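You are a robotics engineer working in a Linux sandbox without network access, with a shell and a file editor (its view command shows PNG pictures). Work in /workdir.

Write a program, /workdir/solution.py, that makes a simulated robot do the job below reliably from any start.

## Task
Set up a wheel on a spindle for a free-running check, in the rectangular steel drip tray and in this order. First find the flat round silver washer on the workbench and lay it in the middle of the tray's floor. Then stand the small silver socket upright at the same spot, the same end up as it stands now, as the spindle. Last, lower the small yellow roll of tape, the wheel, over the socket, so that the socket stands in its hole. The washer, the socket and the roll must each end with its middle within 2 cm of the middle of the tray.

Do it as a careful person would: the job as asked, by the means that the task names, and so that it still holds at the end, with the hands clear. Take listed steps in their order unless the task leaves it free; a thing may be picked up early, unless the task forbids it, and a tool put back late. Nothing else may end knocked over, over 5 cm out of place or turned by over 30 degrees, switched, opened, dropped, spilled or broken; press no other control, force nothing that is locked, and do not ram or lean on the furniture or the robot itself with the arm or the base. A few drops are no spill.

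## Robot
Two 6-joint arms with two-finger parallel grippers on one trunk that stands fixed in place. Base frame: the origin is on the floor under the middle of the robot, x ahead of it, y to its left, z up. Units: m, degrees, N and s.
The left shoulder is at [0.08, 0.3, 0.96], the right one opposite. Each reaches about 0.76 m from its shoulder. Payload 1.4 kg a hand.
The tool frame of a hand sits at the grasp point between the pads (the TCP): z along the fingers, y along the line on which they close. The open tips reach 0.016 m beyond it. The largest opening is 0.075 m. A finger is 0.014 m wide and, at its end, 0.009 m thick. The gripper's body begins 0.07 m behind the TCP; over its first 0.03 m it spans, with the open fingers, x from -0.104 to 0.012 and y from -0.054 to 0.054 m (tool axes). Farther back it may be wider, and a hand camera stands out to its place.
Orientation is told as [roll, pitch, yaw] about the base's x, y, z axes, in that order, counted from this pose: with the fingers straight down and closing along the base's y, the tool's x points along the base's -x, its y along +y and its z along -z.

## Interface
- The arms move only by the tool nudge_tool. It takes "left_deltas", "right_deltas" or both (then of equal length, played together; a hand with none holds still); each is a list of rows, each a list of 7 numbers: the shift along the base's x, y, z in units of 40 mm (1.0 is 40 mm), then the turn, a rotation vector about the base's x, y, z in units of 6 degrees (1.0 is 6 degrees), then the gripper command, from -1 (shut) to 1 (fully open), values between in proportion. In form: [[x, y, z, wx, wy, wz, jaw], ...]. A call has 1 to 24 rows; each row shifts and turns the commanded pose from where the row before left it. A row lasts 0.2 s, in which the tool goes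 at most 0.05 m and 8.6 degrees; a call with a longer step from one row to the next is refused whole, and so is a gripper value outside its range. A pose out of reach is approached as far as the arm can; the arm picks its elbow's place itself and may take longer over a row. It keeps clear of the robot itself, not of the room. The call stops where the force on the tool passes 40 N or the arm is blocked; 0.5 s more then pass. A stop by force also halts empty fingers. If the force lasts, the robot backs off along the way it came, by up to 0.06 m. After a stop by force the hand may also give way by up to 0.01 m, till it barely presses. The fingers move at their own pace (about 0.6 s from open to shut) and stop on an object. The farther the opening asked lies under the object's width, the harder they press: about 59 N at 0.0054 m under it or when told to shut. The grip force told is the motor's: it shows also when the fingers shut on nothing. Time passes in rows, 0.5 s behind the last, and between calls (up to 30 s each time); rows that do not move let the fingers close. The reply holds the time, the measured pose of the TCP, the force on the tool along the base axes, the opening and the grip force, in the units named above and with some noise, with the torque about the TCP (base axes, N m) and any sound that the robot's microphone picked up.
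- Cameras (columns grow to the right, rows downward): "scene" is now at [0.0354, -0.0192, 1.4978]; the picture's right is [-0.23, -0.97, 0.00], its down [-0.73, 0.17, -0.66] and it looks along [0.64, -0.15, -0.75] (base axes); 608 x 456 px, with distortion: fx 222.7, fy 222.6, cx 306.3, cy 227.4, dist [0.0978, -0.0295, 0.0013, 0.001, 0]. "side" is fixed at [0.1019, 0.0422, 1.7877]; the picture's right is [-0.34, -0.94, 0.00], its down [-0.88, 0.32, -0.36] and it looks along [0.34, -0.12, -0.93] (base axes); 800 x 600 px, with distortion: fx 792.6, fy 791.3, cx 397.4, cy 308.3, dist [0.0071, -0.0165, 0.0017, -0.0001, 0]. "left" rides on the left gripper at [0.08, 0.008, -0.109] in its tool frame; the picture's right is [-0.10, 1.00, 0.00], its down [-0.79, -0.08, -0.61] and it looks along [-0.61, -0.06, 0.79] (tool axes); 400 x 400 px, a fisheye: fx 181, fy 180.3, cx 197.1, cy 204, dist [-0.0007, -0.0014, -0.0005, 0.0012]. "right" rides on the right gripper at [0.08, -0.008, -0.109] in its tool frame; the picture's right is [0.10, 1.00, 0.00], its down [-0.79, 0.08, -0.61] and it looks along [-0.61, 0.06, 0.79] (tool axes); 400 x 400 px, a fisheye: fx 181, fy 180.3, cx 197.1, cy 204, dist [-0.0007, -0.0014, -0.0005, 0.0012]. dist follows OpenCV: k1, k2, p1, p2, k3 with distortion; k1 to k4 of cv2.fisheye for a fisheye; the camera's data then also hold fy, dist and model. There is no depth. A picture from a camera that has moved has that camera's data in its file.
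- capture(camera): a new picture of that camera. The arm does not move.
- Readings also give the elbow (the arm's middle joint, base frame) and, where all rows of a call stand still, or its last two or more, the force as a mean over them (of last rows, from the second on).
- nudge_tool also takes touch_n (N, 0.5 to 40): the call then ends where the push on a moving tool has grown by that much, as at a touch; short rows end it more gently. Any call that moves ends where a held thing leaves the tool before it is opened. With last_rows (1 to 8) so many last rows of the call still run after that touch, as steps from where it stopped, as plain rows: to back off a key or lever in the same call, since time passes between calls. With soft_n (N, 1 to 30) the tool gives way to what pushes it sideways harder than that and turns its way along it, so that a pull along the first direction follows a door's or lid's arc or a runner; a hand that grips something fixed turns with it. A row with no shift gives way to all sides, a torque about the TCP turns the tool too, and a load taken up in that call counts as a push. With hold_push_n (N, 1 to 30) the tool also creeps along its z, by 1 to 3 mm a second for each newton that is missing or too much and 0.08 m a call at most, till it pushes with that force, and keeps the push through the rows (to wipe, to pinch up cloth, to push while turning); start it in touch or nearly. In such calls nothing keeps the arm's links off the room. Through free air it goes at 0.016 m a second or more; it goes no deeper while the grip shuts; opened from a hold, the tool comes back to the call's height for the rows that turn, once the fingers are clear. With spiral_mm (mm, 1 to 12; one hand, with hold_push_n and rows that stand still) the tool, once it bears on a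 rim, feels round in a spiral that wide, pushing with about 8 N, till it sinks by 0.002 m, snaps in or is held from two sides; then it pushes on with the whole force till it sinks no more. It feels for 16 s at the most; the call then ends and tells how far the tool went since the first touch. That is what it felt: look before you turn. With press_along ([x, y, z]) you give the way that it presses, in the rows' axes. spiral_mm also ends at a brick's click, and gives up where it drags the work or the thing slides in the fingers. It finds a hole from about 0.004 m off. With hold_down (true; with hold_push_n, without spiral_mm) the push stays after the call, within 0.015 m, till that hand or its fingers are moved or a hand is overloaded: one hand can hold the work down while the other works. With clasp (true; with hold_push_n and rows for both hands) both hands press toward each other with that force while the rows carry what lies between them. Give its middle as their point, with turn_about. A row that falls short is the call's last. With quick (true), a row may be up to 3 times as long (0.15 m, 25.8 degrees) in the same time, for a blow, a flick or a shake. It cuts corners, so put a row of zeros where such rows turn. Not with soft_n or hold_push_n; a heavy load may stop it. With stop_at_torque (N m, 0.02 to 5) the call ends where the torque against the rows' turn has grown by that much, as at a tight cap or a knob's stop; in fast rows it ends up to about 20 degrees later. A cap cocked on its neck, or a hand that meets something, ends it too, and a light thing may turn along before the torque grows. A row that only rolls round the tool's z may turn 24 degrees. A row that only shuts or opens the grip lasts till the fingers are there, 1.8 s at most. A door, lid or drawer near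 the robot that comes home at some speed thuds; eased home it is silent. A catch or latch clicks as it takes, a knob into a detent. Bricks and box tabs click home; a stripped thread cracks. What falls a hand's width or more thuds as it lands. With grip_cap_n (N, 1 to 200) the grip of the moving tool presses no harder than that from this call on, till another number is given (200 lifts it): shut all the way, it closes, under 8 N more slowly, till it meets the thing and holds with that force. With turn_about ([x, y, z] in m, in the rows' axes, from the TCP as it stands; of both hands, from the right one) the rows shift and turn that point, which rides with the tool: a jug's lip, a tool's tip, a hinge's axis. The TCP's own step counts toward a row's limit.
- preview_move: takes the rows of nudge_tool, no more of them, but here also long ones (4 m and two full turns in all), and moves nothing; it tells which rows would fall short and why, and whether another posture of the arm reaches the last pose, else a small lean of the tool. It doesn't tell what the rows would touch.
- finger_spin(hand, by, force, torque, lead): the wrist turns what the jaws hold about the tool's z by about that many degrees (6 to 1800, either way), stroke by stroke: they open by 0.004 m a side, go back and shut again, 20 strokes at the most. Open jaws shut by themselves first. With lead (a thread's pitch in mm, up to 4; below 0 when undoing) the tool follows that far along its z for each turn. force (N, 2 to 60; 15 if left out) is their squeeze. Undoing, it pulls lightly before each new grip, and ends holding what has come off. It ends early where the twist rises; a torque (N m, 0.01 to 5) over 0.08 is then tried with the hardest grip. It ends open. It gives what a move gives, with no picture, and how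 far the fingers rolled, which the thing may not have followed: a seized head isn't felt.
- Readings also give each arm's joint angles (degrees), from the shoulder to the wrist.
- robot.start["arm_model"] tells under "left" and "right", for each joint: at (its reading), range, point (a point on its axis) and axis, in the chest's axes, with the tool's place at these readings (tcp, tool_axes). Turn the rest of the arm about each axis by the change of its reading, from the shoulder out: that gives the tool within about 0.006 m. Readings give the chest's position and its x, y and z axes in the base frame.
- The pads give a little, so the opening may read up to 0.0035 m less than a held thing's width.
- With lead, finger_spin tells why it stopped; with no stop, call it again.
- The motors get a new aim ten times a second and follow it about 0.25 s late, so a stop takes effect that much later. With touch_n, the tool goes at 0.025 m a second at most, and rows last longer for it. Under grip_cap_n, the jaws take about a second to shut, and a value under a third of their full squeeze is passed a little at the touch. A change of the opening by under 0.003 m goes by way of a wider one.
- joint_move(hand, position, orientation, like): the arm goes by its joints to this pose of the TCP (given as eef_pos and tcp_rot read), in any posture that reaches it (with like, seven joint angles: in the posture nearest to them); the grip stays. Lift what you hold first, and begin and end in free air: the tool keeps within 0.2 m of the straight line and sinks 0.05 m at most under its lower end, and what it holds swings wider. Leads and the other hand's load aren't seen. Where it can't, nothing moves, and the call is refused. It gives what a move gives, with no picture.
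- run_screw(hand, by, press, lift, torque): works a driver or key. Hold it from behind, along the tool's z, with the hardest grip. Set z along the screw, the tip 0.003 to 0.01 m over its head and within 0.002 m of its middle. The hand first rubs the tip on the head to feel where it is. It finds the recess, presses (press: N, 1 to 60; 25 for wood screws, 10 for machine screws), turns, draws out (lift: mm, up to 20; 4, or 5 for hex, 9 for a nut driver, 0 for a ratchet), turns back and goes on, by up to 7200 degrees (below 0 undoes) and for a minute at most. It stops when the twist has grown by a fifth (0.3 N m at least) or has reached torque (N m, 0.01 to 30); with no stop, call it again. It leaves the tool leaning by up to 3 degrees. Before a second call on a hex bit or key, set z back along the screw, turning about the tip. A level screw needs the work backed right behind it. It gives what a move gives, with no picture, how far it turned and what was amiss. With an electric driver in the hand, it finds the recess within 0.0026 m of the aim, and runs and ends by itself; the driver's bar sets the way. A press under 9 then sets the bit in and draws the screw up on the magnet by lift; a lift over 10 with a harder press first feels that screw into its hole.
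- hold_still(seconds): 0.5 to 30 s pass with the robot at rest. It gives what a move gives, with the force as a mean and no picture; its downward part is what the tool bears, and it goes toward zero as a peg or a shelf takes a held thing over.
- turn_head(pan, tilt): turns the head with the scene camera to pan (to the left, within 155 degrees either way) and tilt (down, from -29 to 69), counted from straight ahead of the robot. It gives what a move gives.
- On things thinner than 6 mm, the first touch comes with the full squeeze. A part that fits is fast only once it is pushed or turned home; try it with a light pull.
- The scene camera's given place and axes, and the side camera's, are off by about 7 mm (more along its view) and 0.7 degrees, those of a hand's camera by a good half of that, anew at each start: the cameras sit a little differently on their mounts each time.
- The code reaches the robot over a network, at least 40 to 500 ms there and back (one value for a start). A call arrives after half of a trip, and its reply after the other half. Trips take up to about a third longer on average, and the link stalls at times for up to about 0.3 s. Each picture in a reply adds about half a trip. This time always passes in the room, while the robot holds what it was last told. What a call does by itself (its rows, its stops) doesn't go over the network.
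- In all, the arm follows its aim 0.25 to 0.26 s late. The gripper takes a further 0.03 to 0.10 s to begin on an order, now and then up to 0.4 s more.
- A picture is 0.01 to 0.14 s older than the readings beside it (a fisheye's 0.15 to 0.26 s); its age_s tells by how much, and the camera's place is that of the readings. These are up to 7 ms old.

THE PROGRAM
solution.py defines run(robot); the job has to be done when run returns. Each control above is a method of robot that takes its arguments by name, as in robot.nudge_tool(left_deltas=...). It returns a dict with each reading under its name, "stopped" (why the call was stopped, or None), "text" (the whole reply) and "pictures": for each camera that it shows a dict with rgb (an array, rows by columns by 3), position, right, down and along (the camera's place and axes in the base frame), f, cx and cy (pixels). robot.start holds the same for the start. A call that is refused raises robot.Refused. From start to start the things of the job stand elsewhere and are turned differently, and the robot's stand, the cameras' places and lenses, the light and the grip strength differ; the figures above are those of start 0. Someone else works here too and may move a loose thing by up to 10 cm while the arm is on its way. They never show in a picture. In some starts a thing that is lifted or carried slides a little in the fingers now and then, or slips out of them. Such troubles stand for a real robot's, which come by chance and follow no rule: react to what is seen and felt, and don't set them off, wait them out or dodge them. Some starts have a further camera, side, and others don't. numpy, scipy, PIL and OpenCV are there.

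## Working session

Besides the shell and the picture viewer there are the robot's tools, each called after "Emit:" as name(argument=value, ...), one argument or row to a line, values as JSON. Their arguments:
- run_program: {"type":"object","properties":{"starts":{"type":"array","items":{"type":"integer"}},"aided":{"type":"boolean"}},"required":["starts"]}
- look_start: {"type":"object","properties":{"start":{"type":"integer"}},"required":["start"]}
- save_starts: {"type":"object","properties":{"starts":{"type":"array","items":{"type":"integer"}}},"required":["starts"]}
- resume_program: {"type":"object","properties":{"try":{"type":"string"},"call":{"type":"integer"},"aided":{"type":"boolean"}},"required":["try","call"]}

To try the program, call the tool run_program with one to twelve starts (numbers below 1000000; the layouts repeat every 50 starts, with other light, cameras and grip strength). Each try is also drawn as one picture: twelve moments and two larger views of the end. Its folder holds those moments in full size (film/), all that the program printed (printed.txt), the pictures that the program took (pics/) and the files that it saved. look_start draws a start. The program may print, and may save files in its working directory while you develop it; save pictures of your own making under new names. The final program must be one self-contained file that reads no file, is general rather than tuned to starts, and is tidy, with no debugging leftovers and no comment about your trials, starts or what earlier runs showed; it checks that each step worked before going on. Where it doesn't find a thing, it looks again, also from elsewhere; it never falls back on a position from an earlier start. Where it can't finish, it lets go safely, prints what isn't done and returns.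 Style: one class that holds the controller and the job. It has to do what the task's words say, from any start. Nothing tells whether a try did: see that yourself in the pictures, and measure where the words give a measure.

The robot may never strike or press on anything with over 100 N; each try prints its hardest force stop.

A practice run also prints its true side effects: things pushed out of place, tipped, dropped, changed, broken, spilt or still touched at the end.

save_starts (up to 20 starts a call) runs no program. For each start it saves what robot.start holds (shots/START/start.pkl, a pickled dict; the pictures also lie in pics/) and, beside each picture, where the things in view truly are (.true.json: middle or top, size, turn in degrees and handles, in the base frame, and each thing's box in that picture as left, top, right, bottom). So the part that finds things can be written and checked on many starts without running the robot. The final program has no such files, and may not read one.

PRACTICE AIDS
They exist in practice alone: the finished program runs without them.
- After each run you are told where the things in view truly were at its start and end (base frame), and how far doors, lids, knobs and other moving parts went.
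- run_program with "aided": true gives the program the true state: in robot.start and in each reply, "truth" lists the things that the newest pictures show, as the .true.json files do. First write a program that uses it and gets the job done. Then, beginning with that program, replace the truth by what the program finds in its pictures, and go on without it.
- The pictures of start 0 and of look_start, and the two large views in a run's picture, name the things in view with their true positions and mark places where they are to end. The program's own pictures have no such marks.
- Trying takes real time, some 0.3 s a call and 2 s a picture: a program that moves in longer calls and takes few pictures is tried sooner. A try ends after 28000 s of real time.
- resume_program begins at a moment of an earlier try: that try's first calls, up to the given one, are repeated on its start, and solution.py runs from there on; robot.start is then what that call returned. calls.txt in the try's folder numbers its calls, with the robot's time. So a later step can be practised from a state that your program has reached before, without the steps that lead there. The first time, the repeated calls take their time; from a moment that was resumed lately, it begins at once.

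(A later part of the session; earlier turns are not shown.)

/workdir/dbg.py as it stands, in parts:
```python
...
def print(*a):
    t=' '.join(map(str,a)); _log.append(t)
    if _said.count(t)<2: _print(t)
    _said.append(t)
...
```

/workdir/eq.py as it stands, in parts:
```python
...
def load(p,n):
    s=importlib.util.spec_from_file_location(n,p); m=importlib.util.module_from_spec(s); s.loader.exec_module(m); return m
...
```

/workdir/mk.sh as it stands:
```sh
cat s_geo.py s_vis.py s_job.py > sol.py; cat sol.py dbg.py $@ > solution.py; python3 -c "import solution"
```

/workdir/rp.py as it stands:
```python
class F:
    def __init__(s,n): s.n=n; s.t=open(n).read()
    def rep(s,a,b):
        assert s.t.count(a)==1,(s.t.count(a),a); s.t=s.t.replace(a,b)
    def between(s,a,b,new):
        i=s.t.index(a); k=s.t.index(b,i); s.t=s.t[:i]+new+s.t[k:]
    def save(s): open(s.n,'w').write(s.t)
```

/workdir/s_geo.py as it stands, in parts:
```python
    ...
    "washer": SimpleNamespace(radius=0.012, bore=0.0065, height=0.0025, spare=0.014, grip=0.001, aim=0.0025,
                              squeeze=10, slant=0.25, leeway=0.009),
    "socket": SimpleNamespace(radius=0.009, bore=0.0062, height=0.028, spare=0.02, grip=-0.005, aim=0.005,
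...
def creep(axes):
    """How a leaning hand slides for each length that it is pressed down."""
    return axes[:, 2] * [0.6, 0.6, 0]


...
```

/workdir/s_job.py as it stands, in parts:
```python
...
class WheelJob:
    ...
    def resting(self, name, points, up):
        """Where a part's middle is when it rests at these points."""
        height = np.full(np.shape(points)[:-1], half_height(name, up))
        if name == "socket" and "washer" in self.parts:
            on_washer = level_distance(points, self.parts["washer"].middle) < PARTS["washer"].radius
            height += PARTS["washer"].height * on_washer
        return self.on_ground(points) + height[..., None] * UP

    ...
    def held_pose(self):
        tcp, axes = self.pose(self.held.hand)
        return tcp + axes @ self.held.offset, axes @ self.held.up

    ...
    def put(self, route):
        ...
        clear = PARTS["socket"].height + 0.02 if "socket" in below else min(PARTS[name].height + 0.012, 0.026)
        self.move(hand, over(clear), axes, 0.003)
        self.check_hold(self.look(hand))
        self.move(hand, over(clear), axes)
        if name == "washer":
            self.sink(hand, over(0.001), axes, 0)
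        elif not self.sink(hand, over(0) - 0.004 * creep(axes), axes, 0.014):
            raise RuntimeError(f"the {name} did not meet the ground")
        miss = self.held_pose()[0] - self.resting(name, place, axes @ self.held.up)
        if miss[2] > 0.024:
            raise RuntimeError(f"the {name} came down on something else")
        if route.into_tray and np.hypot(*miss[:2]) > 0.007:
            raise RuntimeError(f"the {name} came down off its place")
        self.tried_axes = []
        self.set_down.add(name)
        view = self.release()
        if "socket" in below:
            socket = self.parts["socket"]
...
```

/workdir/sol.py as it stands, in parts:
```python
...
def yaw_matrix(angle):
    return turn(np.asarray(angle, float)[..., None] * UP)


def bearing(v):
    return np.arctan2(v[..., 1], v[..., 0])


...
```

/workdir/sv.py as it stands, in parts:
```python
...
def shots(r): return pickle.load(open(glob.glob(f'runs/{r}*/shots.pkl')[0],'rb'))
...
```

Emit:
run_program(
  starts=[613,614,615,616,617,618,619,620,621,622,625,627],
  aided=true,
)

```text
start 613: the program ran to its end; ended at 232 s after 145 calls; force stops 0; side effects: none; picture: runs/038_start613/film.png
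truly, at the start (base frame, m): washer middle [0.512, -0.271, 0.851], turned 109.0 degrees; drip tray top [0.468, -0.069, 0.854], turned 91.0 degrees; socket middle [0.559, 0.27, 0.864], turned -98.0 degrees; insulating tape middle [0.491, 0.291, 0.859], turned -24.0 degrees; filter bowl middle [0.64, 0.325, 0.91], turned -90.0 degrees; sponge middle [0.64, 0.47, 0.866]; dust cap middle [0.67, -0.58, 0.858], turned -90.0 degrees; scouring pad middle [0.645, -0.305, 0.855]; filter bowl middle [0.75, 0.34, 0.91], turned -90.0 degrees; filter housing middle [0.705, 0.115, 0.995], turned -86.0 degrees; drip tray middle [0.468, -0.069, 0.875], turned 91.0 degrees; nut middle [0.692, 0.59, 0.868], turned -50.0 degrees; steel parts dish middle [0.7, 0.61, 0.871], turned -90.0 degrees; nut middle [0.692, 0.628, 0.868], turned -90.0 degrees; nut middle [0.712, 0.609, 0.868], turned -70.0 degrees; tare key middle [0.83, 0.395, 0.872], slid to -0.0 (shut 0.0, open 0.002)
truly, at the end (base frame, m): washer middle [0.471, -0.07, 0.855], turned -163.0 degrees; drip tray top [0.468, -0.069, 0.854], turned 91.0 degrees; socket middle [0.471, -0.072, 0.871], turned -97.0 degrees; insulating tape middle [0.472, -0.072, 0.863], turned -32.0 degrees; sponge middle [0.64, 0.47, 0.866]; dust cap middle [0.67, -0.58, 0.858], turned -90.0 degrees
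truly, parts that move: tare key slides from 0 (shut) to 2 (open) mm: -0 at the start, -0 to -0 on the way, -0 at the end; sander trigger turns from 0 (shut) to 6 (open) degrees: -0 at the start, -0 to -0 on the way, -0 at the end
Setback: the washer is no longer where it was.
Setback: the right arm stopped in row 15 (right hand): the held thing left the tool; the commanded pose is now the measured one.
Setback: the washer is not in the fingers.
The wheel is on its spindle.

start 614: the program ran to its end; ended at 169 s after 101 calls; force stops 0; side effects: none; picture: runs/038_start614/film.png
truly, at the start (base frame, m): washer middle [0.496, -0.346, 0.851], turned 112.0 degrees; drip tray top [0.424, -0.105, 0.854], turned 92.0 degrees; socket middle [0.546, 0.228, 0.864], turned 106.0 degrees; insulating tape middle [0.466, 0.191, 0.859], turned 124.0 degrees; filter bowl middle [0.64, 0.325, 0.91], turned -90.0 degrees; sponge middle [0.64, 0.47, 0.866]; dust cap middle [0.67, -0.58, 0.858], turned -90.0 degrees; filter bowl middle [0.75, 0.34, 0.91], turned -90.0 degrees; filter housing middle [0.705, 0.115, 0.995], turned -86.0 degrees; scouring pad middle [0.645, -0.305, 0.855]; drip tray middle [0.424, -0.105, 0.875], turned 92.0 degrees; steel parts dish middle [0.7, 0.61, 0.871], turned -90.0 degrees
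truly, at the end (base frame, m): washer middle [0.423, -0.106, 0.855], turned 134.0 degrees; drip tray top [0.424, -0.105, 0.854], turned 91.0 degrees; socket middle [0.42, -0.105, 0.871], turned 103.0 degrees; insulating tape middle [0.422, -0.106, 0.863], turned 120.0 degrees; sponge middle [0.64, 0.47, 0.866]; dust cap middle [0.67, -0.58, 0.858], turned -90.0 degrees
truly, parts that move: sander trigger turns from 0 (shut) to 6 (open) degrees: -0 at the start, -0 to -0 on the way, -0 at the end
The wheel is on its spindle.

start 615: the program ran to its end; ended at 148 s after 101 calls; force stops 0; side effects: none; picture: runs/038_start615/film.png
truly, at the start (base frame, m): washer middle [0.444, -0.385, 0.851], turned 148.0 degrees; drip tray top [0.425, -0.095, 0.854], turned 178.0 degrees; socket middle [0.494, 0.28, 0.864], turned -59.0 degrees; insulating tape middle [0.501, 0.122, 0.859], turned -141.0 degrees; filter bowl middle [0.64, 0.325, 0.91], turned -90.0 degrees; sponge middle [0.64, 0.47, 0.866]; dust cap middle [0.67, -0.58, 0.858], turned -90.0 degrees; filter bowl middle [0.75, 0.34, 0.91], turned -90.0 degrees; filter housing middle [0.705, 0.115, 0.995], turned -86.0 degrees; drip tray middle [0.425, -0.095, 0.875], turned 178.0 degrees; scouring pad middle [0.645, -0.305, 0.855]; steel parts dish middle [0.7, 0.61, 0.871], turned -90.0 degrees
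truly, at the end (base frame, m): washer middle [0.42, -0.097, 0.855], turned -170.0 degrees; drip tray top [0.425, -0.095, 0.854], turned 178.0 degrees; socket middle [0.424, -0.098, 0.871], turned -107.0 degrees; insulating tape middle [0.424, -0.095, 0.863], turned -176.0 degrees; sponge middle [0.64, 0.47, 0.866]; dust cap middle [0.67, -0.58, 0.858], turned -90.0 degrees
truly, parts that move: sander trigger turns from 0 (shut) to 6 (open) degrees: -0 at the start, -0 to -0 on the way, -0 at the end
The wheel is on its spindle.

start 616: the program ran to its end; ended at 177 s after 115 calls; force stops 0; side effects: none; picture: runs/038_start616/film.png
truly, at the start (base frame, m): washer middle [0.464, -0.249, 0.851], turned -107.0 degrees; drip tray top [0.481, -0.019, 0.854], turned 78.0 degrees; socket middle [0.532, 0.318, 0.864], turned 14.0 degrees; insulating tape middle [0.443, 0.231, 0.859], turned -31.0 degrees; drip tray middle [0.481, -0.019, 0.875], turned 78.0 degrees; filter bowl middle [0.69, 0.375, 0.91], turned -90.0 degrees; scouring pad middle [0.695, -0.255, 0.855]; sponge middle [0.69, 0.52, 0.866]; filter housing middle [0.755, 0.165, 0.995], turned -86.0 degrees; dust cap middle [0.72, -0.53, 0.858], turned -90.0 degrees; metal sleeve middle [0.75, -0.125, 0.905], turned -88.0 degrees; metal sleeve middle [0.69, -0.035, 0.905], turned -78.0 degrees; filter bowl middle [0.8, 0.39, 0.91], turned -90.0 degrees
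truly, at the end (base frame, m): washer middle [0.484, -0.023, 0.855], turned -68.0 degrees; drip tray top [0.481, -0.019, 0.854], turned 78.0 degrees; socket middle [0.483, -0.023, 0.871], turned -9.0 degrees; insulating tape middle [0.485, -0.023, 0.863], turned -47.0 degrees
truly, parts that move: sander trigger turns from 0 (shut) to 6 (open) degrees: -0 at the start, -0 to -0 on the way, -0 at the end
Setback: the socket came down off its place.
The wheel is on its spindle.

start 617: the program ran to its end; ended at 281 s after 155 calls; force stops 0; side effects: none; picture: runs/038_start617/film.png
truly, at the start (base frame, m): washer middle [0.435, -0.325, 0.851], turned 129.0 degrees; drip tray top [0.521, -0.048, 0.854], turned -101.0 degrees; socket middle [0.638, 0.332, 0.864], turned 176.0 degrees; insulating tape middle [0.574, 0.335, 0.859], turned 154.0 degrees; drip tray middle [0.521, -0.048, 0.875], turned -101.0 degrees; scouring pad middle [0.745, -0.255, 0.855]; filter bowl middle [0.74, 0.375, 0.91], turned -90.0 degrees; sponge middle [0.74, 0.52, 0.866]; filter housing middle [0.805, 0.165, 0.995], turned -86.0 degrees; metal sleeve middle [0.74, -0.035, 0.905], turned -78.0 degrees; dust cap middle [0.77, -0.53, 0.858], turned -90.0 degrees; metal sleeve middle [0.8, -0.125, 0.905], turned -88.0 degrees
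truly, at the end (base frame, m): drip tray top [0.521, -0.048, 0.854], turned -101.0 degrees; socket middle [0.521, -0.046, 0.871], turned 157.0 degrees; insulating tape middle [0.526, -0.05, 0.863], turned 126.0 degrees
truly, parts that move: tare key slides from 0 (shut) to 2 (open) mm: -0 at the start, -0 to -0 on the way, -0 at the end
Setback: the fingers did not come down around the socket.
The wheel is on its spindle.

start 618: the program ran to its end; ended at 164 s after 118 calls; force stops 0; side effects: none; picture: runs/038_start618/film.png
truly, at the start (base frame, m): washer middle [0.538, -0.339, 0.851], turned -159.0 degrees; drip tray top [0.549, 0.02, 0.854], turned -91.0 degrees; socket middle [0.635, 0.341, 0.864], turned 16.0 degrees; insulating tape middle [0.515, 0.253, 0.859], turned -95.0 degrees; drip tray middle [0.549, 0.02, 0.875], turned -91.0 degrees; filter bowl middle [0.74, 0.375, 0.91], turned -90.0 degrees; sponge middle [0.74, 0.52, 0.866]; dust cap middle [0.77, -0.53, 0.858], turned -90.0 degrees; filter housing middle [0.805, 0.165, 0.995], turned -86.0 degrees
truly, at the end (base frame, m): washer middle [0.551, 0.022, 0.855], turned -150.0 degrees; drip tray top [0.549, 0.02, 0.854], turned -91.0 degrees; socket middle [0.554, 0.022, 0.871], turned -1.0 degrees; insulating tape middle [0.555, 0.018, 0.863], turned -98.0 degrees
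truly, parts that move: sander trigger turns from 0 (shut) to 6 (open) degrees: -0 at the start, -0 to -0 on the way, -0 at the end; tare key slides from 0 (shut) to 2 (open) mm: -0 at the start, -0 to -0 on the way, -0 at the end
The wheel is on its spindle.

start 619: the program ran to its end; ended at 549 s after 347 calls; force stops 0; side effects: none; picture: runs/038_start619/film.png
truly, at the start (base frame, m): washer middle [0.454, -0.307, 0.851], turned -64.0 degrees; drip tray top [0.436, -0.038, 0.854], turned -97.0 degrees; socket middle [0.525, 0.231, 0.864], turned 67.0 degrees; insulating tape middle [0.363, 0.233, 0.859], turned -174.0 degrees; filter bowl middle [0.64, 0.325, 0.91], turned -90.0 degrees; scouring pad middle [0.645, -0.305, 0.855]; drip tray middle [0.436, -0.038, 0.875], turned -97.0 degrees; sponge middle [0.64, 0.47, 0.866]; metal sleeve middle [0.64, -0.085, 0.905], turned -78.0 degrees; metal sleeve middle [0.7, -0.175, 0.905], turned -88.0 degrees; filter bowl middle [0.75, 0.34, 0.91], turned -90.0 degrees; filter housing middle [0.705, 0.115, 0.995], turned -86.0 degrees; dust cap middle [0.67, -0.58, 0.858], turned -90.0 degrees; metal sleeve middle [0.755, -0.09, 0.905], turned -98.0 degrees; steel parts dish middle [0.7, 0.61, 0.871], turned -90.0 degrees; belt sander middle [0.769, -0.382, 0.868], turned -90.0 degrees
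truly, at the end (base frame, m): washer middle [0.448, -0.042, 0.855], turned -31.0 degrees; drip tray top [0.437, -0.038, 0.854], turned -97.0 degrees; socket middle [0.45, -0.041, 0.871], turned 29.0 degrees; insulating tape middle [0.446, -0.04, 0.863], turned 179.0 degrees; sponge middle [0.64, 0.47, 0.866]; dust cap middle [0.67, -0.58, 0.858], turned -90.0 degrees
truly, parts that move: sander trigger turns from 0 (shut) to 6 (open) degrees: -0 at the start, -0 to -0 on the way, -0 at the end
Setback: the left arm stopped in row 5 (left hand): the held thing left the tool; the commanded pose is now the measured one.
The wheel is on its spindle.

start 620: the program ran to its end; ended at 224 s after 150 calls; force stops 0; side effects: none; picture: runs/038_start620/film.png
truly, at the start (base frame, m): washer middle [0.418, -0.4, 0.851], turned 40.0 degrees; drip tray top [0.49, -0.129, 0.854], turned -83.0 degrees; socket middle [0.503, 0.18, 0.864], turned -132.0 degrees; insulating tape middle [0.431, 0.252, 0.859], turned 88.0 degrees; filter bowl middle [0.69, 0.275, 0.91], turned -90.0 degrees; sponge middle [0.69, 0.42, 0.866]; dust cap middle [0.72, -0.63, 0.858], turned -90.0 degrees; scouring pad middle [0.695, -0.355, 0.855]; drip tray middle [0.49, -0.129, 0.875], turned -83.0 degrees
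truly, at the end (base frame, m): washer middle [0.494, -0.125, 0.855], turned 66.0 degrees; drip tray top [0.49, -0.129, 0.854], turned -83.0 degrees; socket middle [0.486, -0.127, 0.871], turned -168.0 degrees; insulating tape middle [0.49, -0.129, 0.863], turned 43.0 degrees
The wheel is on its spindle.

start 621: the program ran to its end; ended at 160 s after 108 calls; force stops 0; side effects: none; picture: runs/038_start621/film.png
truly, at the start (base frame, m): washer middle [0.438, -0.33, 0.851], turned -83.0 degrees; drip tray top [0.47, -0.134, 0.854], turned 3.0 degrees; socket middle [0.611, 0.23, 0.864], turned 16.0 degrees; insulating tape middle [0.495, 0.122, 0.859], turned -91.0 degrees; drip tray middle [0.47, -0.134, 0.875], turned 3.0 degrees; filter bowl middle [0.69, 0.275, 0.91], turned -90.0 degrees; scouring pad middle [0.695, -0.355, 0.855]; sponge middle [0.69, 0.42, 0.866]; metal sleeve middle [0.69, -0.135, 0.905], turned -78.0 degrees; metal sleeve middle [0.75, -0.225, 0.905], turned -88.0 degrees; filter bowl middle [0.8, 0.29, 0.91], turned -90.0 degrees; filter housing middle [0.755, 0.065, 0.995], turned -86.0 degrees; metal sleeve middle [0.805, -0.14, 0.905], turned -98.0 degrees; steel parts dish middle [0.75, 0.56, 0.871], turned -90.0 degrees
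truly, at the end (base frame, m): washer middle [0.472, -0.138, 0.855], turned -55.0 degrees; drip tray top [0.47, -0.134, 0.854], turned 3.0 degrees; socket middle [0.472, -0.139, 0.871], turned -46.0 degrees; insulating tape middle [0.475, -0.138, 0.863], turned -55.0 degrees
The wheel is on its spindle.

start 622: the program ran to its end; ended at 178 s after 102 calls; force stops 0; side effects: none; picture: runs/038_start622/film.png
truly, at the start (base frame, m): washer middle [0.478, -0.243, 0.851], turned -176.0 degrees; drip tray top [0.464, -0.049, 0.854], turned -95.0 degrees; socket middle [0.508, 0.155, 0.864], turned -37.0 degrees; insulating tape middle [0.576, 0.153, 0.859], turned -101.0 degrees; drip tray middle [0.464, -0.049, 0.875], turned -95.0 degrees; filter bowl middle [0.69, 0.325, 0.91], turned -90.0 degrees; scouring pad middle [0.695, -0.305, 0.855]; sponge middle [0.69, 0.47, 0.866]; metal sleeve middle [0.69, -0.085, 0.905], turned -78.0 degrees; metal sleeve middle [0.75, -0.175, 0.905], turned -88.0 degrees; filter bowl middle [0.8, 0.34, 0.91], turned -90.0 degrees; filter housing middle [0.755, 0.115, 0.995], turned -86.0 degrees; dust cap middle [0.72, -0.58, 0.858], turned -90.0 degrees
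truly, at the end (base frame, m): washer middle [0.464, -0.05, 0.855], turned -164.0 degrees; drip tray top [0.464, -0.049, 0.854], turned -95.0 degrees; socket middle [0.463, -0.051, 0.871], turned -70.0 degrees; insulating tape middle [0.469, -0.051, 0.863], turned -96.0 degrees
truly, parts that move: sander trigger turns from 0 (shut) to 6 (open) degrees: -0 at the start, -0 to -0 on the way, -0 at the end
The wheel is on its spindle.

start 625: the program ran to its end; ended at 163 s after 102 calls; force stops 0; side effects: none; picture: runs/038_start625/film.png
truly, at the start (base frame, m): washer middle [0.427, -0.25, 0.851], turned 8.0 degrees; drip tray top [0.457, -0.012, 0.854], turned 80.0 degrees; socket middle [0.514, 0.276, 0.864], turned -86.0 degrees; insulating tape middle [0.425, 0.252, 0.859], turned -164.0 degrees; drip tray middle [0.457, -0.012, 0.875], turned 80.0 degrees; scouring pad middle [0.695, -0.305, 0.855]; metal sleeve middle [0.69, -0.085, 0.905], turned -78.0 degrees; metal sleeve middle [0.75, -0.175, 0.905], turned -88.0 degrees; filter bowl middle [0.69, 0.325, 0.91], turned -90.0 degrees; sponge middle [0.69, 0.47, 0.866]; dust cap middle [0.72, -0.58, 0.858], turned -90.0 degrees
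truly, at the end (base frame, m): washer middle [0.457, -0.012, 0.855], turned 23.0 degrees; drip tray top [0.457, -0.012, 0.854], turned 80.0 degrees; socket middle [0.456, -0.011, 0.871], turned -122.0 degrees; insulating tape middle [0.456, -0.011, 0.863], turned 164.0 degrees
The wheel is on its spindle.

start 627: the program ran to its end; ended at 170 s after 121 calls; force stops 0; side effects: none; picture: runs/038_start627/film.png
truly, at the start (base frame, m): washer middle [0.433, -0.338, 0.851], turned -51.0 degrees; drip tray top [0.498, -0.014, 0.854], turned 79.0 degrees; socket middle [0.529, 0.19, 0.864], turned 120.0 degrees; insulating tape middle [0.544, 0.312, 0.859], turned -78.0 degrees; drip tray middle [0.498, -0.014, 0.875], turned 79.0 degrees; filter bowl middle [0.74, 0.325, 0.91], turned -90.0 degrees; scouring pad middle [0.745, -0.305, 0.855]; sponge middle [0.74, 0.47, 0.866]; metal sleeve middle [0.74, -0.085, 0.905], turned -78.0 degrees; metal sleeve middle [0.8, -0.175, 0.905], turned -88.0 degrees
truly, at the end (base frame, m): washer middle [0.499, -0.018, 0.855], turned -28.0 degrees; drip tray top [0.498, -0.014, 0.854], turned 79.0 degrees; socket middle [0.503, -0.017, 0.871], turned 86.0 degrees; insulating tape middle [0.504, -0.017, 0.863], turned -104.0 degrees
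Setback: the right arm stopped in row 12 (right hand): the held thing left the tool; the commanded pose is now the measured one.
The wheel is on its spindle.
```

```bash
cd /workdir && grep -E "route|Setback|r0.015|r0.04|shut|survey" runs/038_start619/log.txt | sed -E 's/ +/ /g; s/\[ /[/g' | cut -c1-125 | head -90
```

```text
[6] survey tray [449.1 -42.7 850.0] 83.1
[6] route washer right cost 0.1 head/lean -2/24 43/24 tray
[9] route washer right cost 0.1 head/lean -2/24 43/24 tray
[12] washer r0.04 q 0.65 [468.9 -311.9 851.2] err [1.1 -0.2 0.2] tilt 0
[41] shut: w 22.6 F 9.4
[43] route washer right cost 0.1 head/lean - 43/24 tray
[55] washer r0.015 q 0.63 [452.1 -39.8 855.2] err [-0.1 -0.0 0.2] tilt 0
[55] route socket left cost 1.1 head/lean -8/32 -31/32 tray
[59] route socket left cost 1.1 head/lean -8/32 -31/32 tray
[63] socket r0.04 q 0.56 [539.7 228.7 864.0] err [2.3 2.2 0.0] tilt 0
[72] shut: w 17.8 F 28.8
[74] route socket left cost 0.5 head/lean - -31/32 tray
[76] washer r0.015 q 0.76 [453.4 -40.6 855.2] err [1.2 -0.9 0.2] tilt 0
[91] socket r0.015 q 0.50 [460.2 -46.6 870.5] err [2.1 -0.9 -0.5] tilt 0
[91] route socket right cost 0.0 head/lean 32/20 33/20 tray
[96] socket r0.04 q 0.36 0.40 0.38 [459.2 -46.7 870.5] err [1.0 -1.0 -0.5] tilt 0
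[105] shut: w 17.4 F 28.6
[107] route socket right cost 0.0 head/lean - 33/20 tray
[109] washer r0.015 q 0.60 [455.5 -43.4 855.2] err [0.4 0.3 0.2] tilt 0
[122] socket r0.015 q 0.11 0.16 0.20 0.13 0.25 0.17 NONE [451.0 -43.4 870.5] err [29.8 -0.6 8.5] tilt 90
[122] route socket right cost 0.0 head/lean 33/20 33/20 tray
[124] socket r0.04 q 0.13 0.19 0.32 0.14 0.24 0.19 [421.6 -41.4 863.0] LYING 157 (0.24) err [0.4 1.4 1.0] tilt 90
[124] route socket left cost 27.5 head/lean -23/52 56/-32 RELAY [360.0 330.0 864.0]
[129] socket r0.04 q 0.25 0.27 0.48 [422.9 -43.6 863.0] LYING 159 (0.27) err [1.7 -0.8 1.0] tilt 90
[141] shut: w 18.5 F 29.1
Setback: the left arm stopped in row 5 (left hand): the held thing left the tool; the commanded pose is now the measured one.
[145] socket r0.015 q 0.05 0.08 0.10 0.20 0.26 0.37 [440.2 8.8 863.0] LYING -176 (0.11) err [2.2 1.6 1.0] tilt 90
[145] route socket right cost 27.4 head/lean 4/52 -71/-32 RELAY [360.0 -360.0 864.0]
[149] socket r0.04 q 0.16 0.17 0.30 0.19 0.19 0.30 [440.7 10.1 863.0] LYING -175 (0.21) err [2.7 2.9 1.0] tilt 90
[188] shut: w 18.3 F 29.2
[190] route socket right cost 17.5 head/lean - -71/-32 RELAY [360.0 -360.0 864.0]
[206] socket r0.015 q 0.18 0.25 0.15 0.19 0.18 0.32 [351.4 -374.3 864.0] err [-14.6 10.7 6.0] tilt 90
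[206] route socket right cost 0.0 head/lean -14/24 33/24 tray
[209] socket r0.04 q 0.19 0.23 0.53 [367.2 -384.9 859.0] LYING -56 (0.05) err [1.3 -0.0 1.0] tilt 90
[209] route socket right cost 26.1 head/lean -56/-20 13/60 tray
[212] socket r0.04 q 0.38 0.44 0.55 [361.4 -384.6 859.0] LYING -56 (0.37) err [-4.6 0.3 1.0] tilt 90
[224] shut: w 18.4 F 28.7
[226] route socket right cost 20.4 head/lean - 3/56 tray
[229] washer r0.015 q 0.66 [459.9 -43.5 855.2] err [3.7 1.2 0.2] tilt 0
[243] socket r0.015 q 0.20 0.20 0.05 0.13 0.13 0.24 NONE [456.1 -40.6 870.5] err [-36.0 -6.0 8.5] tilt 90
[243] route socket right cost 0.0 head/lean 33/20 33/20 tray
[246] socket r0.04 q 0.38 0.38 0.44 [490.7 -34.4 863.0] LYING 38 (0.08) err [-1.5 0.2 1.0] tilt 90
[246] route socket left cost 55.1 head/lean -52/28 -24/20 RELAY [360.0 330.0 864.0]
[250] socket r0.04 q 0.16 0.15 0.37 0.16 0.15 0.37 [492.4 -36.7 863.0] LYING 37 (0.49) err [0.2 -2.1 1.0] tilt 90
[263] shut: w 27.7 F 30.3
[265] route socket left cost 53.3 head/lean - -34/20 RELAY [360.0 330.0 864.0]
[281] socket r0.015 q 0.23 0.29 0.38 0.23 0.29 0.40 [356.7 330.2 859.0] LYING 54 (1.39) err [-6.6 3.2 1.0] tilt 90
[281] route socket left cost 18.6 head/lean 54/-28 -11/56 tray
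[284] tape r0.04 q 0.69 [375.2 229.2 859.5] err [-0.3 1.1 0.5] tilt 0
[284] socket r0.04 q 0.34 0.36 0.39 [362.2 328.0 859.0] LYING 52 (1.90) err [-1.0 1.0 1.0] tilt 90
[298] shut: w 18.1 F 29.1
[300] route socket left cost 10.6 head/lean - -11/56 tray
[302] washer r0.015 q 0.57 [458.5 -44.7 855.2] err [1.4 -0.0 0.2] tilt 0
[316] socket r0.015 q 0.26 0.27 0.14 0.26 0.27 0.22 [463.0 -44.9 870.5] err [0.8 0.8 -0.5] tilt 0
[316] route tape left cost 0.6 head/lean -13/28 -21/28 tray
[319] tape r0.04 q 0.66 [374.6 230.3 859.5] err [-0.9 2.2 0.5] tilt 0
[328] shut: w 60.0 F 29.0
[330] route tape left cost 0.5 head/lean - -21/28 tray
[332] socket r0.015 q 0.51 [463.7 -47.0 870.5] err [1.5 -1.3 -0.5] tilt 0
[346] tape r0.015 q 0.67 [461.0 -45.3 863.5] err [2.8 -0.6 0.5] tilt 0
```

```bash
cd /workdir && awk -F'[][]' '$2+0>=74 && $2+0<=124' runs/038_start619/log.txt | sed -E 's/ +/ /g; s/\[ /[/g' | cut -c1-150; cat pl.py | head -20; python3 pl.py 038_start619 77 91; python3 pl.py 038_start619 110 122
```

```text
[74] #15 l [534.7 229.4 949.0] b [10.4 0.3 -3.7] tw [-0.1 1.9 3.3] w 17.8 tray 0.84 0.42 
[74] held q off [1.3 8.7] err [0.6 2.4 -0.2] tilt 1
[74] route socket left cost 0.5 head/lean - -31/32 tray
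[76] #16 l [451.1 -43.0 956.7] b [16.2 3.8 -6.5] tw [-0.9 2.2 4.0] w 17.8 tray 0.85 0.76 
[76] held q off [1.3 8.7] err [-0.2 -0.0 -0.4] tilt 0
[76] washer r0.015 q 0.76 [453.4 -40.6 855.2] err [1.2 -0.9 0.2] tilt 0
[78] #17 l [447.8 -39.3 901.5] b [15.5 3.6 -7.9] tw [-0.9 2.3 4.2] w 16.1 tray 0.84 0.73 
[78] held q off [1.3 8.7] err [-1.4 0.6 0.4] tilt 2
[88] sink True at [5.0 -4.4 -1.0] short [-2.2 -1.7 0.6 0.6 0.9 2.7]
[91] #18 l [450.4 -40.0 953.4] b [16.6 4.4 -7.8] tw [-1.2 2.3 4.0] w 38.0 tray 0.88 0.80 
[91] socket r0.015 q 0.50 [460.2 -46.6 870.5] err [2.1 -0.9 -0.5] tilt 0
[91] put done q 0.50
[91] route socket right cost 0.0 head/lean 32/20 33/20 tray
[96] #19 r [459.6 -47.0 954.7] b [9.8 -1.5 3.8] tw [0.9 -2.1 0.7] w 37.7 tray 0.89 0.79 
[96] socket r0.04 q 0.36 0.40 0.38 [459.2 -46.7 870.5] err [1.0 -1.0 -0.5] tilt 0
[98] #20 r [457.5 -47.2 913.2] b [10.2 -2.1 2.9] tw [0.9 -2.1 0.6] w 37.7 tray 0.85 0.70 
[98] socket follow q 0.40 0.40 [461.4 -41.9 868.0] err [3.2 3.8 -3.0] tilt 0
[103] sink False at [-0.6 -0.4 -2.8] short [0.2 -0.8 -3.6 -3.4]
[104] #21 r [459.3 -43.2 875.6] b [9.8 -2.2 2.7] tw [0.7 -2.1 0.5] w 37.7 tray 0.76 0.51 
[104] socket follow q 0.36 0.36 [464.8 -41.0 868.0] err [6.7 4.7 -3.0] tilt 0
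[105] shut: w 17.4 F 28.6
[107] #22 r [461.9 -40.5 948.2] b [8.5 -0.2 3.4] tw [0.7 -2.2 0.4] w 17.4 tray 0.88 0.70 
[107] held q off [-2.8 9.2] err [6.7 4.3 -1.5] tilt 0
[107] route socket right cost 0.0 head/lean - 33/20 tray
[109] #23 r [449.5 -44.6 962.2] b [9.5 -1.4 3.7] tw [0.9 -2.3 0.7] w 17.4 tray 0.89 0.75 
[109] held q off [-2.8 9.2] err [6.2 4.4 -1.4] tilt 1
[109] washer r0.015 q 0.60 [455.5 -43.4 855.2] err [0.4 0.3 0.2] tilt 0
[111] #24 r [447.3 -45.3 902.8] b [10.4 -1.4 3.7] tw [0.9 -2.3 0.5] w 17.4 tray 0.82 0.68 
[111] held q off [-2.8 9.2] err [7.9 4.6 -2.0] tilt 1
[119] sink True at [-0.8 -0.9 -2.0] short [1.3 -0.3 -2.6 -0.2 2.9]
[122] #25 r [447.0 -44.0 950.0] b [8.6 -0.8 3.3] tw [0.8 -2.1 0.5] w 38.2 tray 0.89 0.79 
[122] socket r0.015 q 0.11 0.16 0.20 0.13 0.25 0.17 NONE [451.0 -43.4 870.5] err [29.8 -0.6 8.5] tilt 90
[122] put done q 0.11 0.16 0.20 0.13 0.25 0.17
[122] route socket right cost 0.0 head/lean 33/20 33/20 tray
[124] #26 r [447.2 -43.9 950.9] b [8.7 -0.9 3.4] tw [0.8 -2.2 0.5] w 38.2 tray 0.89 0.79 
[124] socket r0.04 q 0.13 0.19 0.32 0.14 0.24 0.19 [421.6 -41.4 863.0] LYING 157 (0.24) err [0.4 1.4 1.0] tilt 90
[124] route socket left cost 27.5 head/lean -23/52 56/-32 RELAY [360.0 330.0 864.0]
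import pickle,sys,numpy as np,sol as S
np.set_printoptions(precision=1,suppress=True,linewidth=200,sign=' ',floatmode='fixed')
d=pickle.load(open(f'/workdir/runs/{sys.argv[1]}/shots.pkl','rb'))
for p in d['plays']:
    if int(sys.argv[2])<=p[0]<=int(sys.argv[3]):
        print(p[0],'cmd',(p[2][:,:3].sum(0)*1e3),'lead',p[2][0,:3]*1e3,'at',p[4][0]*1e3,'made',(p[4][0]-p[3][0])*1e3,'rot',np.degrees(S.rotvec_of(p[4][1]@p[3][1].T)),'F',p[5],'stretch %.3f'%S.arm_joints(p[1],*p[4])[1])
77 cmd [ -2.5   3.8 -46.1] lead [ 0.0  0.0  6.1] at [432.3 -42.9 909.4] made [ -2.6   3.9 -53.8] rot [-0.1  0.2  0.9] F [4.5, -3.8, 0.4] stretch 0.427
79 cmd [ 0.7  0.1  3.2] lead [-0.0 -0.0 -0.0] at [433.4 -43.0 913.4] made [ 1.1 -0.1  4.0] rot [-0.5 -0.7  0.2] F [3.7, -4.3, 0.2] stretch 0.426
80 cmd [ -1.9   1.2 -17.9] lead [-0.4  0.3 -8.9] at [432.0 -40.7 902.2] made [ -1.4   2.3 -11.2] rot [ 0.1  0.1 -0.0] F [2.1, -2.6, 1.6] stretch 0.419
81 cmd [ -1.5  -1.0 -12.2] lead [-1.5  0.4 -4.4] at [431.0 -40.0 892.7] made [-1.0  0.7 -9.5] rot [ 0.2  0.4  0.0] F [-3.1, 2.7, 0.0] stretch 0.416
82 cmd [-0.5 -1.1 -5.3] lead [-1.4  1.1 -2.2] at [432.2 -42.3 890.2] made [ 1.2 -2.3 -2.5] rot [-0.2 -0.2 -0.1] F [0.0, 1.2, 0.9] stretch 0.416
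83 cmd [-0.1  0.4 -3.2] lead [ 0.1  0.2 -0.2] at [431.8 -42.3 887.8] made [-0.4  0.0 -2.4] rot [ 0.0  0.0  0.0] F [-0.6, 0.1, 1.4] stretch 0.415
84 cmd [ 0.4  0.5 -3.0] lead [ 0.3  0.3 -0.0] at [433.3 -42.5 885.7] made [ 1.5 -0.2 -2.1] rot [-0.2 -0.1  0.0] F [0.2, -0.9, 2.5] stretch 0.415
85 cmd [-1.5  0.0 -3.1] lead [-0.1 -0.4 -0.1] at [434.3 -44.2 885.4] made [ 1.0 -1.7 -0.3] rot [-0.4 -0.5 -0.2] F [-0.5, -0.7, 2.7] stretch 0.414
86 cmd [-0.8  0.5 -3.0] lead [-0.8  0.5 -3.0] at [436.4 -45.8 885.4] made [ 2.1 -1.6  0.0] rot [-0.5 -0.5  0.0] F [2.8, -1.6, 4.0] stretch 0.413
87 cmd [-0.8  0.5 -3.0] lead [-0.8  0.5 -3.0] at [437.1 -46.6 885.2] made [ 0.7 -0.8 -0.2] rot [-0.3 -0.3 -0.0] F [1.2, -2.1, 4.7] stretch 0.412
88 cmd [ 1.5 -0.9  5.5] lead [ 1.5 -0.9  5.5] at [436.9 -46.5 885.6] made [-0.2  0.1  0.4] rot [ 0.0  0.0  0.0] F [-1.8, 2.1, 0.4] stretch 0.412
89 cmd [ 0.0  0.0  0.0] lead [ 0.0  0.0  0.0] at [433.6 -44.0 884.0] made [-3.3  2.5 -1.6] rot [ 0.7  0.7  0.0] F [-0.8, 1.6, 0.8] stretch 0.412
90 cmd [ 4.6 -4.4 94.2] lead [ 4.6 -4.4 17.3] at [433.8 -44.4 961.2] made [ 0.2 -0.4 77.2] rot [ 0.2  0.3 -0.1] F [-0.4, 1.5, -2.0] stretch 0.447
110 cmd [ -1.9  -0.7 -67.8] lead [-0.0  0.0 -9.8] at [436.9 -43.9 899.1] made [ -3.1  -0.7 -59.4] rot [-0.6  0.8  0.3] F [1.9, 1.5, 1.9] stretch 0.445
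112 cmd [ 0.5 -0.3 -2.4] lead [ 0.9  0.1  6.6] at [437.0 -43.5 891.4] made [ 0.1  0.4 -7.7] rot [ 0.2 -0.2  0.0] F [0.4, -0.8, 1.2] stretch 0.441
113 cmd [ -1.1  -1.3 -13.7] lead [-0.7 -0.5 -5.3] at [435.2 -44.5 882.7] made [-1.8 -1.0 -8.7] rot [-0.0  0.2 -0.1] F [1.5, 0.8, 1.3] stretch 0.436
114 cmd [ 0.5 -0.5 -8.0] lead [-0.8 -0.7 -4.0] at [435.5 -43.7 876.0] made [ 0.3  0.8 -6.7] rot [ 0.1 -0.0 -0.3] F [-0.3, -0.3, 1.2] stretch 0.434
115 cmd [ 0.7 -1.0 -5.6] lead [-0.4 -0.4 -2.6] at [435.4 -45.2 872.8] made [-0.1 -1.5 -3.2] rot [-0.1  0.1 -0.2] F [2.2, 0.8, 3.1] stretch 0.432
116 cmd [ 0.2  0.7 -3.8] lead [-0.9 -0.2 -0.8] at [435.3 -44.8 872.7] made [-0.1  0.4 -0.1] rot [ 0.0  0.0  0.0] F [-0.8, 0.9, 4.8] stretch 0.432
117 cmd [-0.5 -0.3 -3.0] lead [-0.5 -0.3 -3.0] at [435.3 -44.8 872.6] made [ 0.0  0.0 -0.1] rot [ 0.1 -0.1  0.0] F [2.3, 1.1, 6.1] stretch 0.432
118 cmd [-0.5 -0.3 -3.0] lead [-0.5 -0.3 -3.0] at [435.4 -44.9 872.4] made [ 0.1 -0.1 -0.2] rot [ 0.2 -0.2 -0.0] F [2.8, 1.1, 7.5] stretch 0.431
119 cmd [ 1.0  0.6  5.6] lead [ 1.0  0.6  5.6] at [435.7 -45.2 872.5] made [ 0.3 -0.3  0.1] rot [ 0.0  0.0  0.0] F [-4.2, -2.6, 3.2] stretch 0.431
120 cmd [ 0.0  0.0  0.0] lead [ 0.0  0.0  0.0] at [436.3 -44.6 870.2] made [ 0.6  0.6 -2.3] rot [ 0.0  0.0  0.0] F [-2.4, -1.1, 3.1] stretch 0.431
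121 cmd [  3.4   2.3  93.7] lead [  3.4   2.3  14.6] at [438.4 -43.2 946.7] made [  2.1   1.4  76.5] rot [ 0.1 -0.2  0.1] F [-0.5, -0.4, -2.1] stretch 0.465
```

```bash
cd /workdir && cat > st1.py <<'E'
import glob,pickle,sys,re,numpy as np,sol as S
np.set_printoptions(precision=1,suppress=True,linewidth=200,sign=' ',floatmode='fixed')
rows=[]
for d in sorted(glob.glob('runs/*_start*')):
    r=int(d[5:8])
    if r not in eval(sys.argv[1]): continue
    try: D=pickle.load(open(d+'/shots.pkl','rb'))
    except Exception: continue
    sh=D['shots']
    for a,b in zip(sh,sh[1:]):
        if a['tag']=='put socket' and b['tag']=='put socket' and a['before']['held'] and not b['before']['held']:
            P=[p for p in D['plays'] if a['call']<p[0]<b['call']]
            T=lambda s,n:next((t for t in s['truth'] or [] if t['name']==n),None)
            w0,w1,s0,s1=T(a,'washer'),T(b,'washer'),T(a,'socket'),T(b,'socket')
            w=w1 or w0
            if not(w and s1 and s0) or np.hypot(*(np.array(w['centre'])-s1['centre'])[:2])>.05: continue
            A=P[0][3][1]; hd=S.bearing(np.cross(A[:,1],S.UP)); Y=S.yaw_matrix(hd); lean=np.degrees(np.arctan2(-A[2,0],-A[2,2]))
            k=[i for i,p in enumerate(P) if not p[2].any()][0]
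            # contact: first of the last steps that made under half
            pos=np.array([p[4][0] for p in P[:k+1]]); zc=pos[k-1,2]; i0=np.flatnonzero(pos[:,2]<zc+.0012)[0]
            off=(np.array(s1['centre'])-(w0 or w)['centre'])@Y*1e3
            pre=(np.array(s0['centre'])-(w0 or w)['centre'])@Y*1e3
            drag=(np.array(w['centre'])-(w0 or w)['centre'])@Y*1e3
            slide=(pos[k-1]-pos[i0])@Y*1e3; back=(pos[k]-pos[k-1])@Y*1e3; before=(pos[i0]-P[0][3][0])@Y*1e3
            rows.append([lean,*off[:2],*pre[:2],*before[:2],*slide[:2],*back[:2],*drag[:2],s1.get('tilt',0),s0.get('tilt',0)])
            if np.hypot(*off[:2])>6: print(d[5:],np.array(rows[-1]))
R=np.array(rows); R=R[R[:,-2]<30]; print(len(rows),len(R),'\nlean off pre before slide back drag'); print(R.mean(0)); print(R.std(0))
print(np.percentile(np.hypot(R[:,1],R[:,2]),[50,75,90,97]))
pickle.dump(R,open('st1.pkl','wb'))
E
time python3 st1.py "[24,25,26,27,35,36,37,38]"
```

```text
024_start59 [36.7  5.3 -3.7  1.6  1.5 -3.7 -0.3  6.8 -3.3 -1.3  0.0  4.7 -1.7  0.0  1.0]
025_start80 [54.0  5.6 -3.0  1.2 -0.8 -0.1 -1.8  2.8 -0.6  0.8 -0.9  0.0  0.0  0.0  5.0]
025_start84 [40.4 -5.9 -1.4 -9.0 -0.7  0.2  0.8  2.0 -1.7 -2.4  2.2  3.1 -1.8  0.0  0.0]
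025_start85 [33.3  9.1 -4.0  1.9  0.7 -2.5 -1.9  7.3 -1.7  1.4 -0.3  6.5 -2.8  0.0  0.0]
025_start87 [46.1  5.8  1.9  4.9  1.4 -3.2  0.4  3.7 -1.5 -2.1  0.5  2.7 -0.9  0.0  0.0]
026_start106 [34.2  9.8  0.4  1.3  0.6  1.0  0.6  6.7 -0.4 -5.6 -0.2  4.5  0.4  0.0  6.0]
026_start114 [ 36.7 -29.0   6.4  -8.9   1.0  -3.6   0.0   5.7  -1.0  -0.3   0.2   6.7  -0.7  90.0   0.0]
026_start114 [ 33.1 -17.8  -1.2 -18.9   0.5  -1.0  -1.1   2.9  -0.2  -1.9   0.9   1.9  -1.2   9.0   1.0]
026_start117 [36.4  9.8  0.9  3.6 -0.3 -0.5 -0.9  6.2 -1.5 -5.7  0.9  5.0 -0.7  0.0  3.0]
026_start118 [36.0  7.6 -2.6  0.2 -1.0  1.2 -1.0  4.9 -1.4 -2.6  0.2  4.3 -1.2  0.0  1.0]
027_start128 [28.0  8.8  1.5  3.8  1.6  1.4 -0.9  2.6 -0.1 -2.2  0.4  5.0 -0.1  0.0  1.0]
036_start224 [50.3  8.0  0.8  4.2  4.0 -4.0  1.0  8.1 -3.7 -2.2  0.9  4.8 -3.0  0.0  0.0]
036_start279 [46.7  8.0  2.2  3.9  5.1  0.0 -1.3  3.3 -1.2 -1.1  0.8  3.0 -0.9  0.0  1.0]
036_start373 [41.8  7.0 -0.1  0.0  1.0  0.0  0.3  5.7  0.4 -5.4 -1.4  8.0  0.9  0.0  0.0]
037_start507 [33.7  7.2  0.8  3.2  0.2 -3.8  1.2  7.0 -1.3 -0.2 -0.7  4.8 -1.2  0.0  0.0]
038_start619 [33.5  8.1 -2.5  0.9 -1.8  0.7  0.8  5.1 -1.8 -4.1  0.7  2.7 -0.8  0.0  2.0]
038_start619 [ 17.4 -27.4  20.1 -10.8   3.8  -2.0  -0.2   0.2  -0.2   0.8   0.2   0.3  -1.4  90.0   1.0]
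038_start619 [53.8 36.6  7.6  8.0 -0.5 -0.0 -0.2  3.0  1.6 -1.3 -1.4  1.0 -0.1 90.0  3.0]
038_start627 [28.6  4.9  3.5  1.6  1.2  0.2  1.8  1.5 -0.6 -1.9  0.1  1.4 -0.2  0.0  3.0]
91 88 
lean off pre before slide back drag
[38.7  3.0 -0.3  0.0  0.5 -1.1 -0.3  3.3 -0.5 -1.8  0.1  3.4 -0.6  0.1  1.4]
[ 8.3  3.7  1.8  3.4  1.8  1.8  1.3  2.2  1.4  1.9  1.0  2.2  1.3  1.0  1.5]
[ 4.1  5.5  7.5  9.8]
real	0m7.929s
user	0m4.026s
sys	0m1.821s
```

```bash
cd /workdir && python3 - <<'E'
import pickle,numpy as np
R=pickle.load(open('st1.pkl','rb')); R=R[(R[:,11]!=0)|(R[:,12]!=0)]
at=R[:,5:7]+R[:,7:9]; at[:,0]+=4*.6*np.sin(np.radians(R[:,0])); drag=R[:,11:13]
for k in 0,1:
    p=np.polyfit(at[:,k],drag[:,k],1); print(p.round(2),(drag[:,k]-np.polyval(p,at[:,k])).std().round(2),drag[:,k].std().round(2),[np.sqrt(((drag[:,k]-g*at[:,k])**2).mean()).round(2) for g in(0,.6,.8,1)])
print(np.sqrt(((drag[:,0]-9*.6*np.sin(np.radians(R[:,0])))**2).mean()))
rel=R[:,1:3]-drag; print(rel.mean(0),rel.std(0),np.percentile(np.hypot(*rel.T),[50,90,97,100]))
E
```

```text
[0.45 2.06] 1.69 1.92 [np.float64(4.29), np.float64(2.27), np.float64(1.96), np.float64(2.02)]
[ 0.35 -0.43] 1.14 1.32 [np.float64(1.51), np.float64(1.25), np.float64(1.42), np.float64(1.67)]
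1.9622104281837125
[-0.53727653  0.38344962] [3.80816077 1.57822156] [ 2.82842712  5.49384058  7.97570287 19.72308292]
```

```bash
cd /workdir && cat > /tmp/e4.py <<'E'
from rp import F
j=F('s_job.py')
j.rep("""        miss = self.held_pose()[0] - self.resting(name, place, axes @ self.held.up)
""","""        if below == ["washer"]:  # it slides along under the socket
            self.parts["washer"].middle = self.parts["washer"].middle + 0.009 * creep(axes)
        miss = self.held_pose()[0] - self.resting(name, place, axes @ self.held.up)
""")
j.save()
g=F('s_geo.py'); g.rep("squeeze=10, slant=0.25, leeway=0.009","squeeze=10, slant=0.25, leeway=0.014"); g.save()
E
PYTHONPATH=. python3 /tmp/e4.py; sh mk.sh; grep -E "route|Setback|socket|shut|sink" runs/038_start617/log.txt | sed -E 's/ +/ /g; s/\[ /[/g' | cut -c1-125 | sed -n 7,36p
```

```text
[33] sink False at [1.2 0.6 0.3] short [-0.9 3.4]
[36] route socket left cost 3.8 head/lean -7/40 -27/40 tray
[39] route socket left cost 5.0 head/lean -7/44 -17/44 tray
[42] socket r0.04 q 0.62 [642.4 323.0 864.0] err [-2.5 -6.9 0.0] tilt 0
[45] socket follow q 0.45 0.45 [642.7 324.0 864.0] err [-2.2 -5.9 0.0] tilt 0
[50] sink False at [-0.8 0.9 -0.5] short [4.0 -3.1 -0.1 -0.4 -1.6]
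[51] socket follow q 0.36 0.47 [640.7 325.1 864.0] err [-4.2 -4.8 0.0] tilt 0
[60] sink False at [-0.5 0.4 -2.7] short [4.1 -1.5 -1.5 0.7 -0.1 -2.4]
[61] socket follow q 0.41 0.41 [632.5 331.8 864.0] err [-12.4 1.8 0.0] tilt 0
[69] sink False at [0.0 -0.1 -3.2] short [-1.5 -2.2 -0.4 -2.0 -2.3]
[70] socket follow q 0.45 0.41 [626.5 334.6 864.0] err [-18.4 4.7 0.0] tilt 0
[77] sink False at [-0.0 0.5 -0.7] short [0.2 3.0 -1.0 -1.7 -0.5]
[78] socket follow q 0.44 0.44 [622.5 337.3 864.0] err [-22.4 7.4 0.0] tilt 0
Setback: the fingers did not come down around the socket.
[80] route socket left cost 13.3 head/lean 14/40 -27/40 tray
[84] socket r0.04 q 0.58 [649.1 324.6 864.0] err [4.2 -5.3 0.0] tilt 0
[84] route socket left cost 4.7 head/lean 12/44 -27/44 tray
[87] socket r0.04 q 0.54 [648.5 324.5 864.0] err [3.6 -5.4 0.0] tilt 0
[90] socket follow q 0.38 0.38 [646.4 323.6 864.0] err [1.5 -6.3 0.0] tilt 0
[97] sink False at [-0.8 -0.9 -2.2] short [0.9 -1.1 0.3 0.1 -2.7]
[98] socket follow q 0.54 [648.5 322.4 864.0] err [3.6 -7.6 0.0] tilt 0
[99] shut: w 17.1 F 31.1
[101] route socket left cost 2.0 head/lean - -17/44 tray
[118] sink True at [3.6 -3.1 1.0] short [-1.2 2.8 0.0 -0.6 2.8]
[121] socket r0.015 q 0.39 0.30 0.23 [532.6 -49.9 870.5] err [2.1 -1.1 -0.5] tilt 0
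[121] route tape left cost 3.9 head/lean 3/40 -27/40 tray
[132] sink False at [-0.2 0.2 -0.9] short [-2.0 -0.5 -1.9 -0.4]
[134] shut: w 60.5 F 31.0
[136] route tape left cost 3.4 head/lean - -27/40 tray
[138] socket r0.015 q 0.39 0.33 0.16 [531.4 -50.1 870.5] err [1.0 -1.2 -0.5] tilt 0
```

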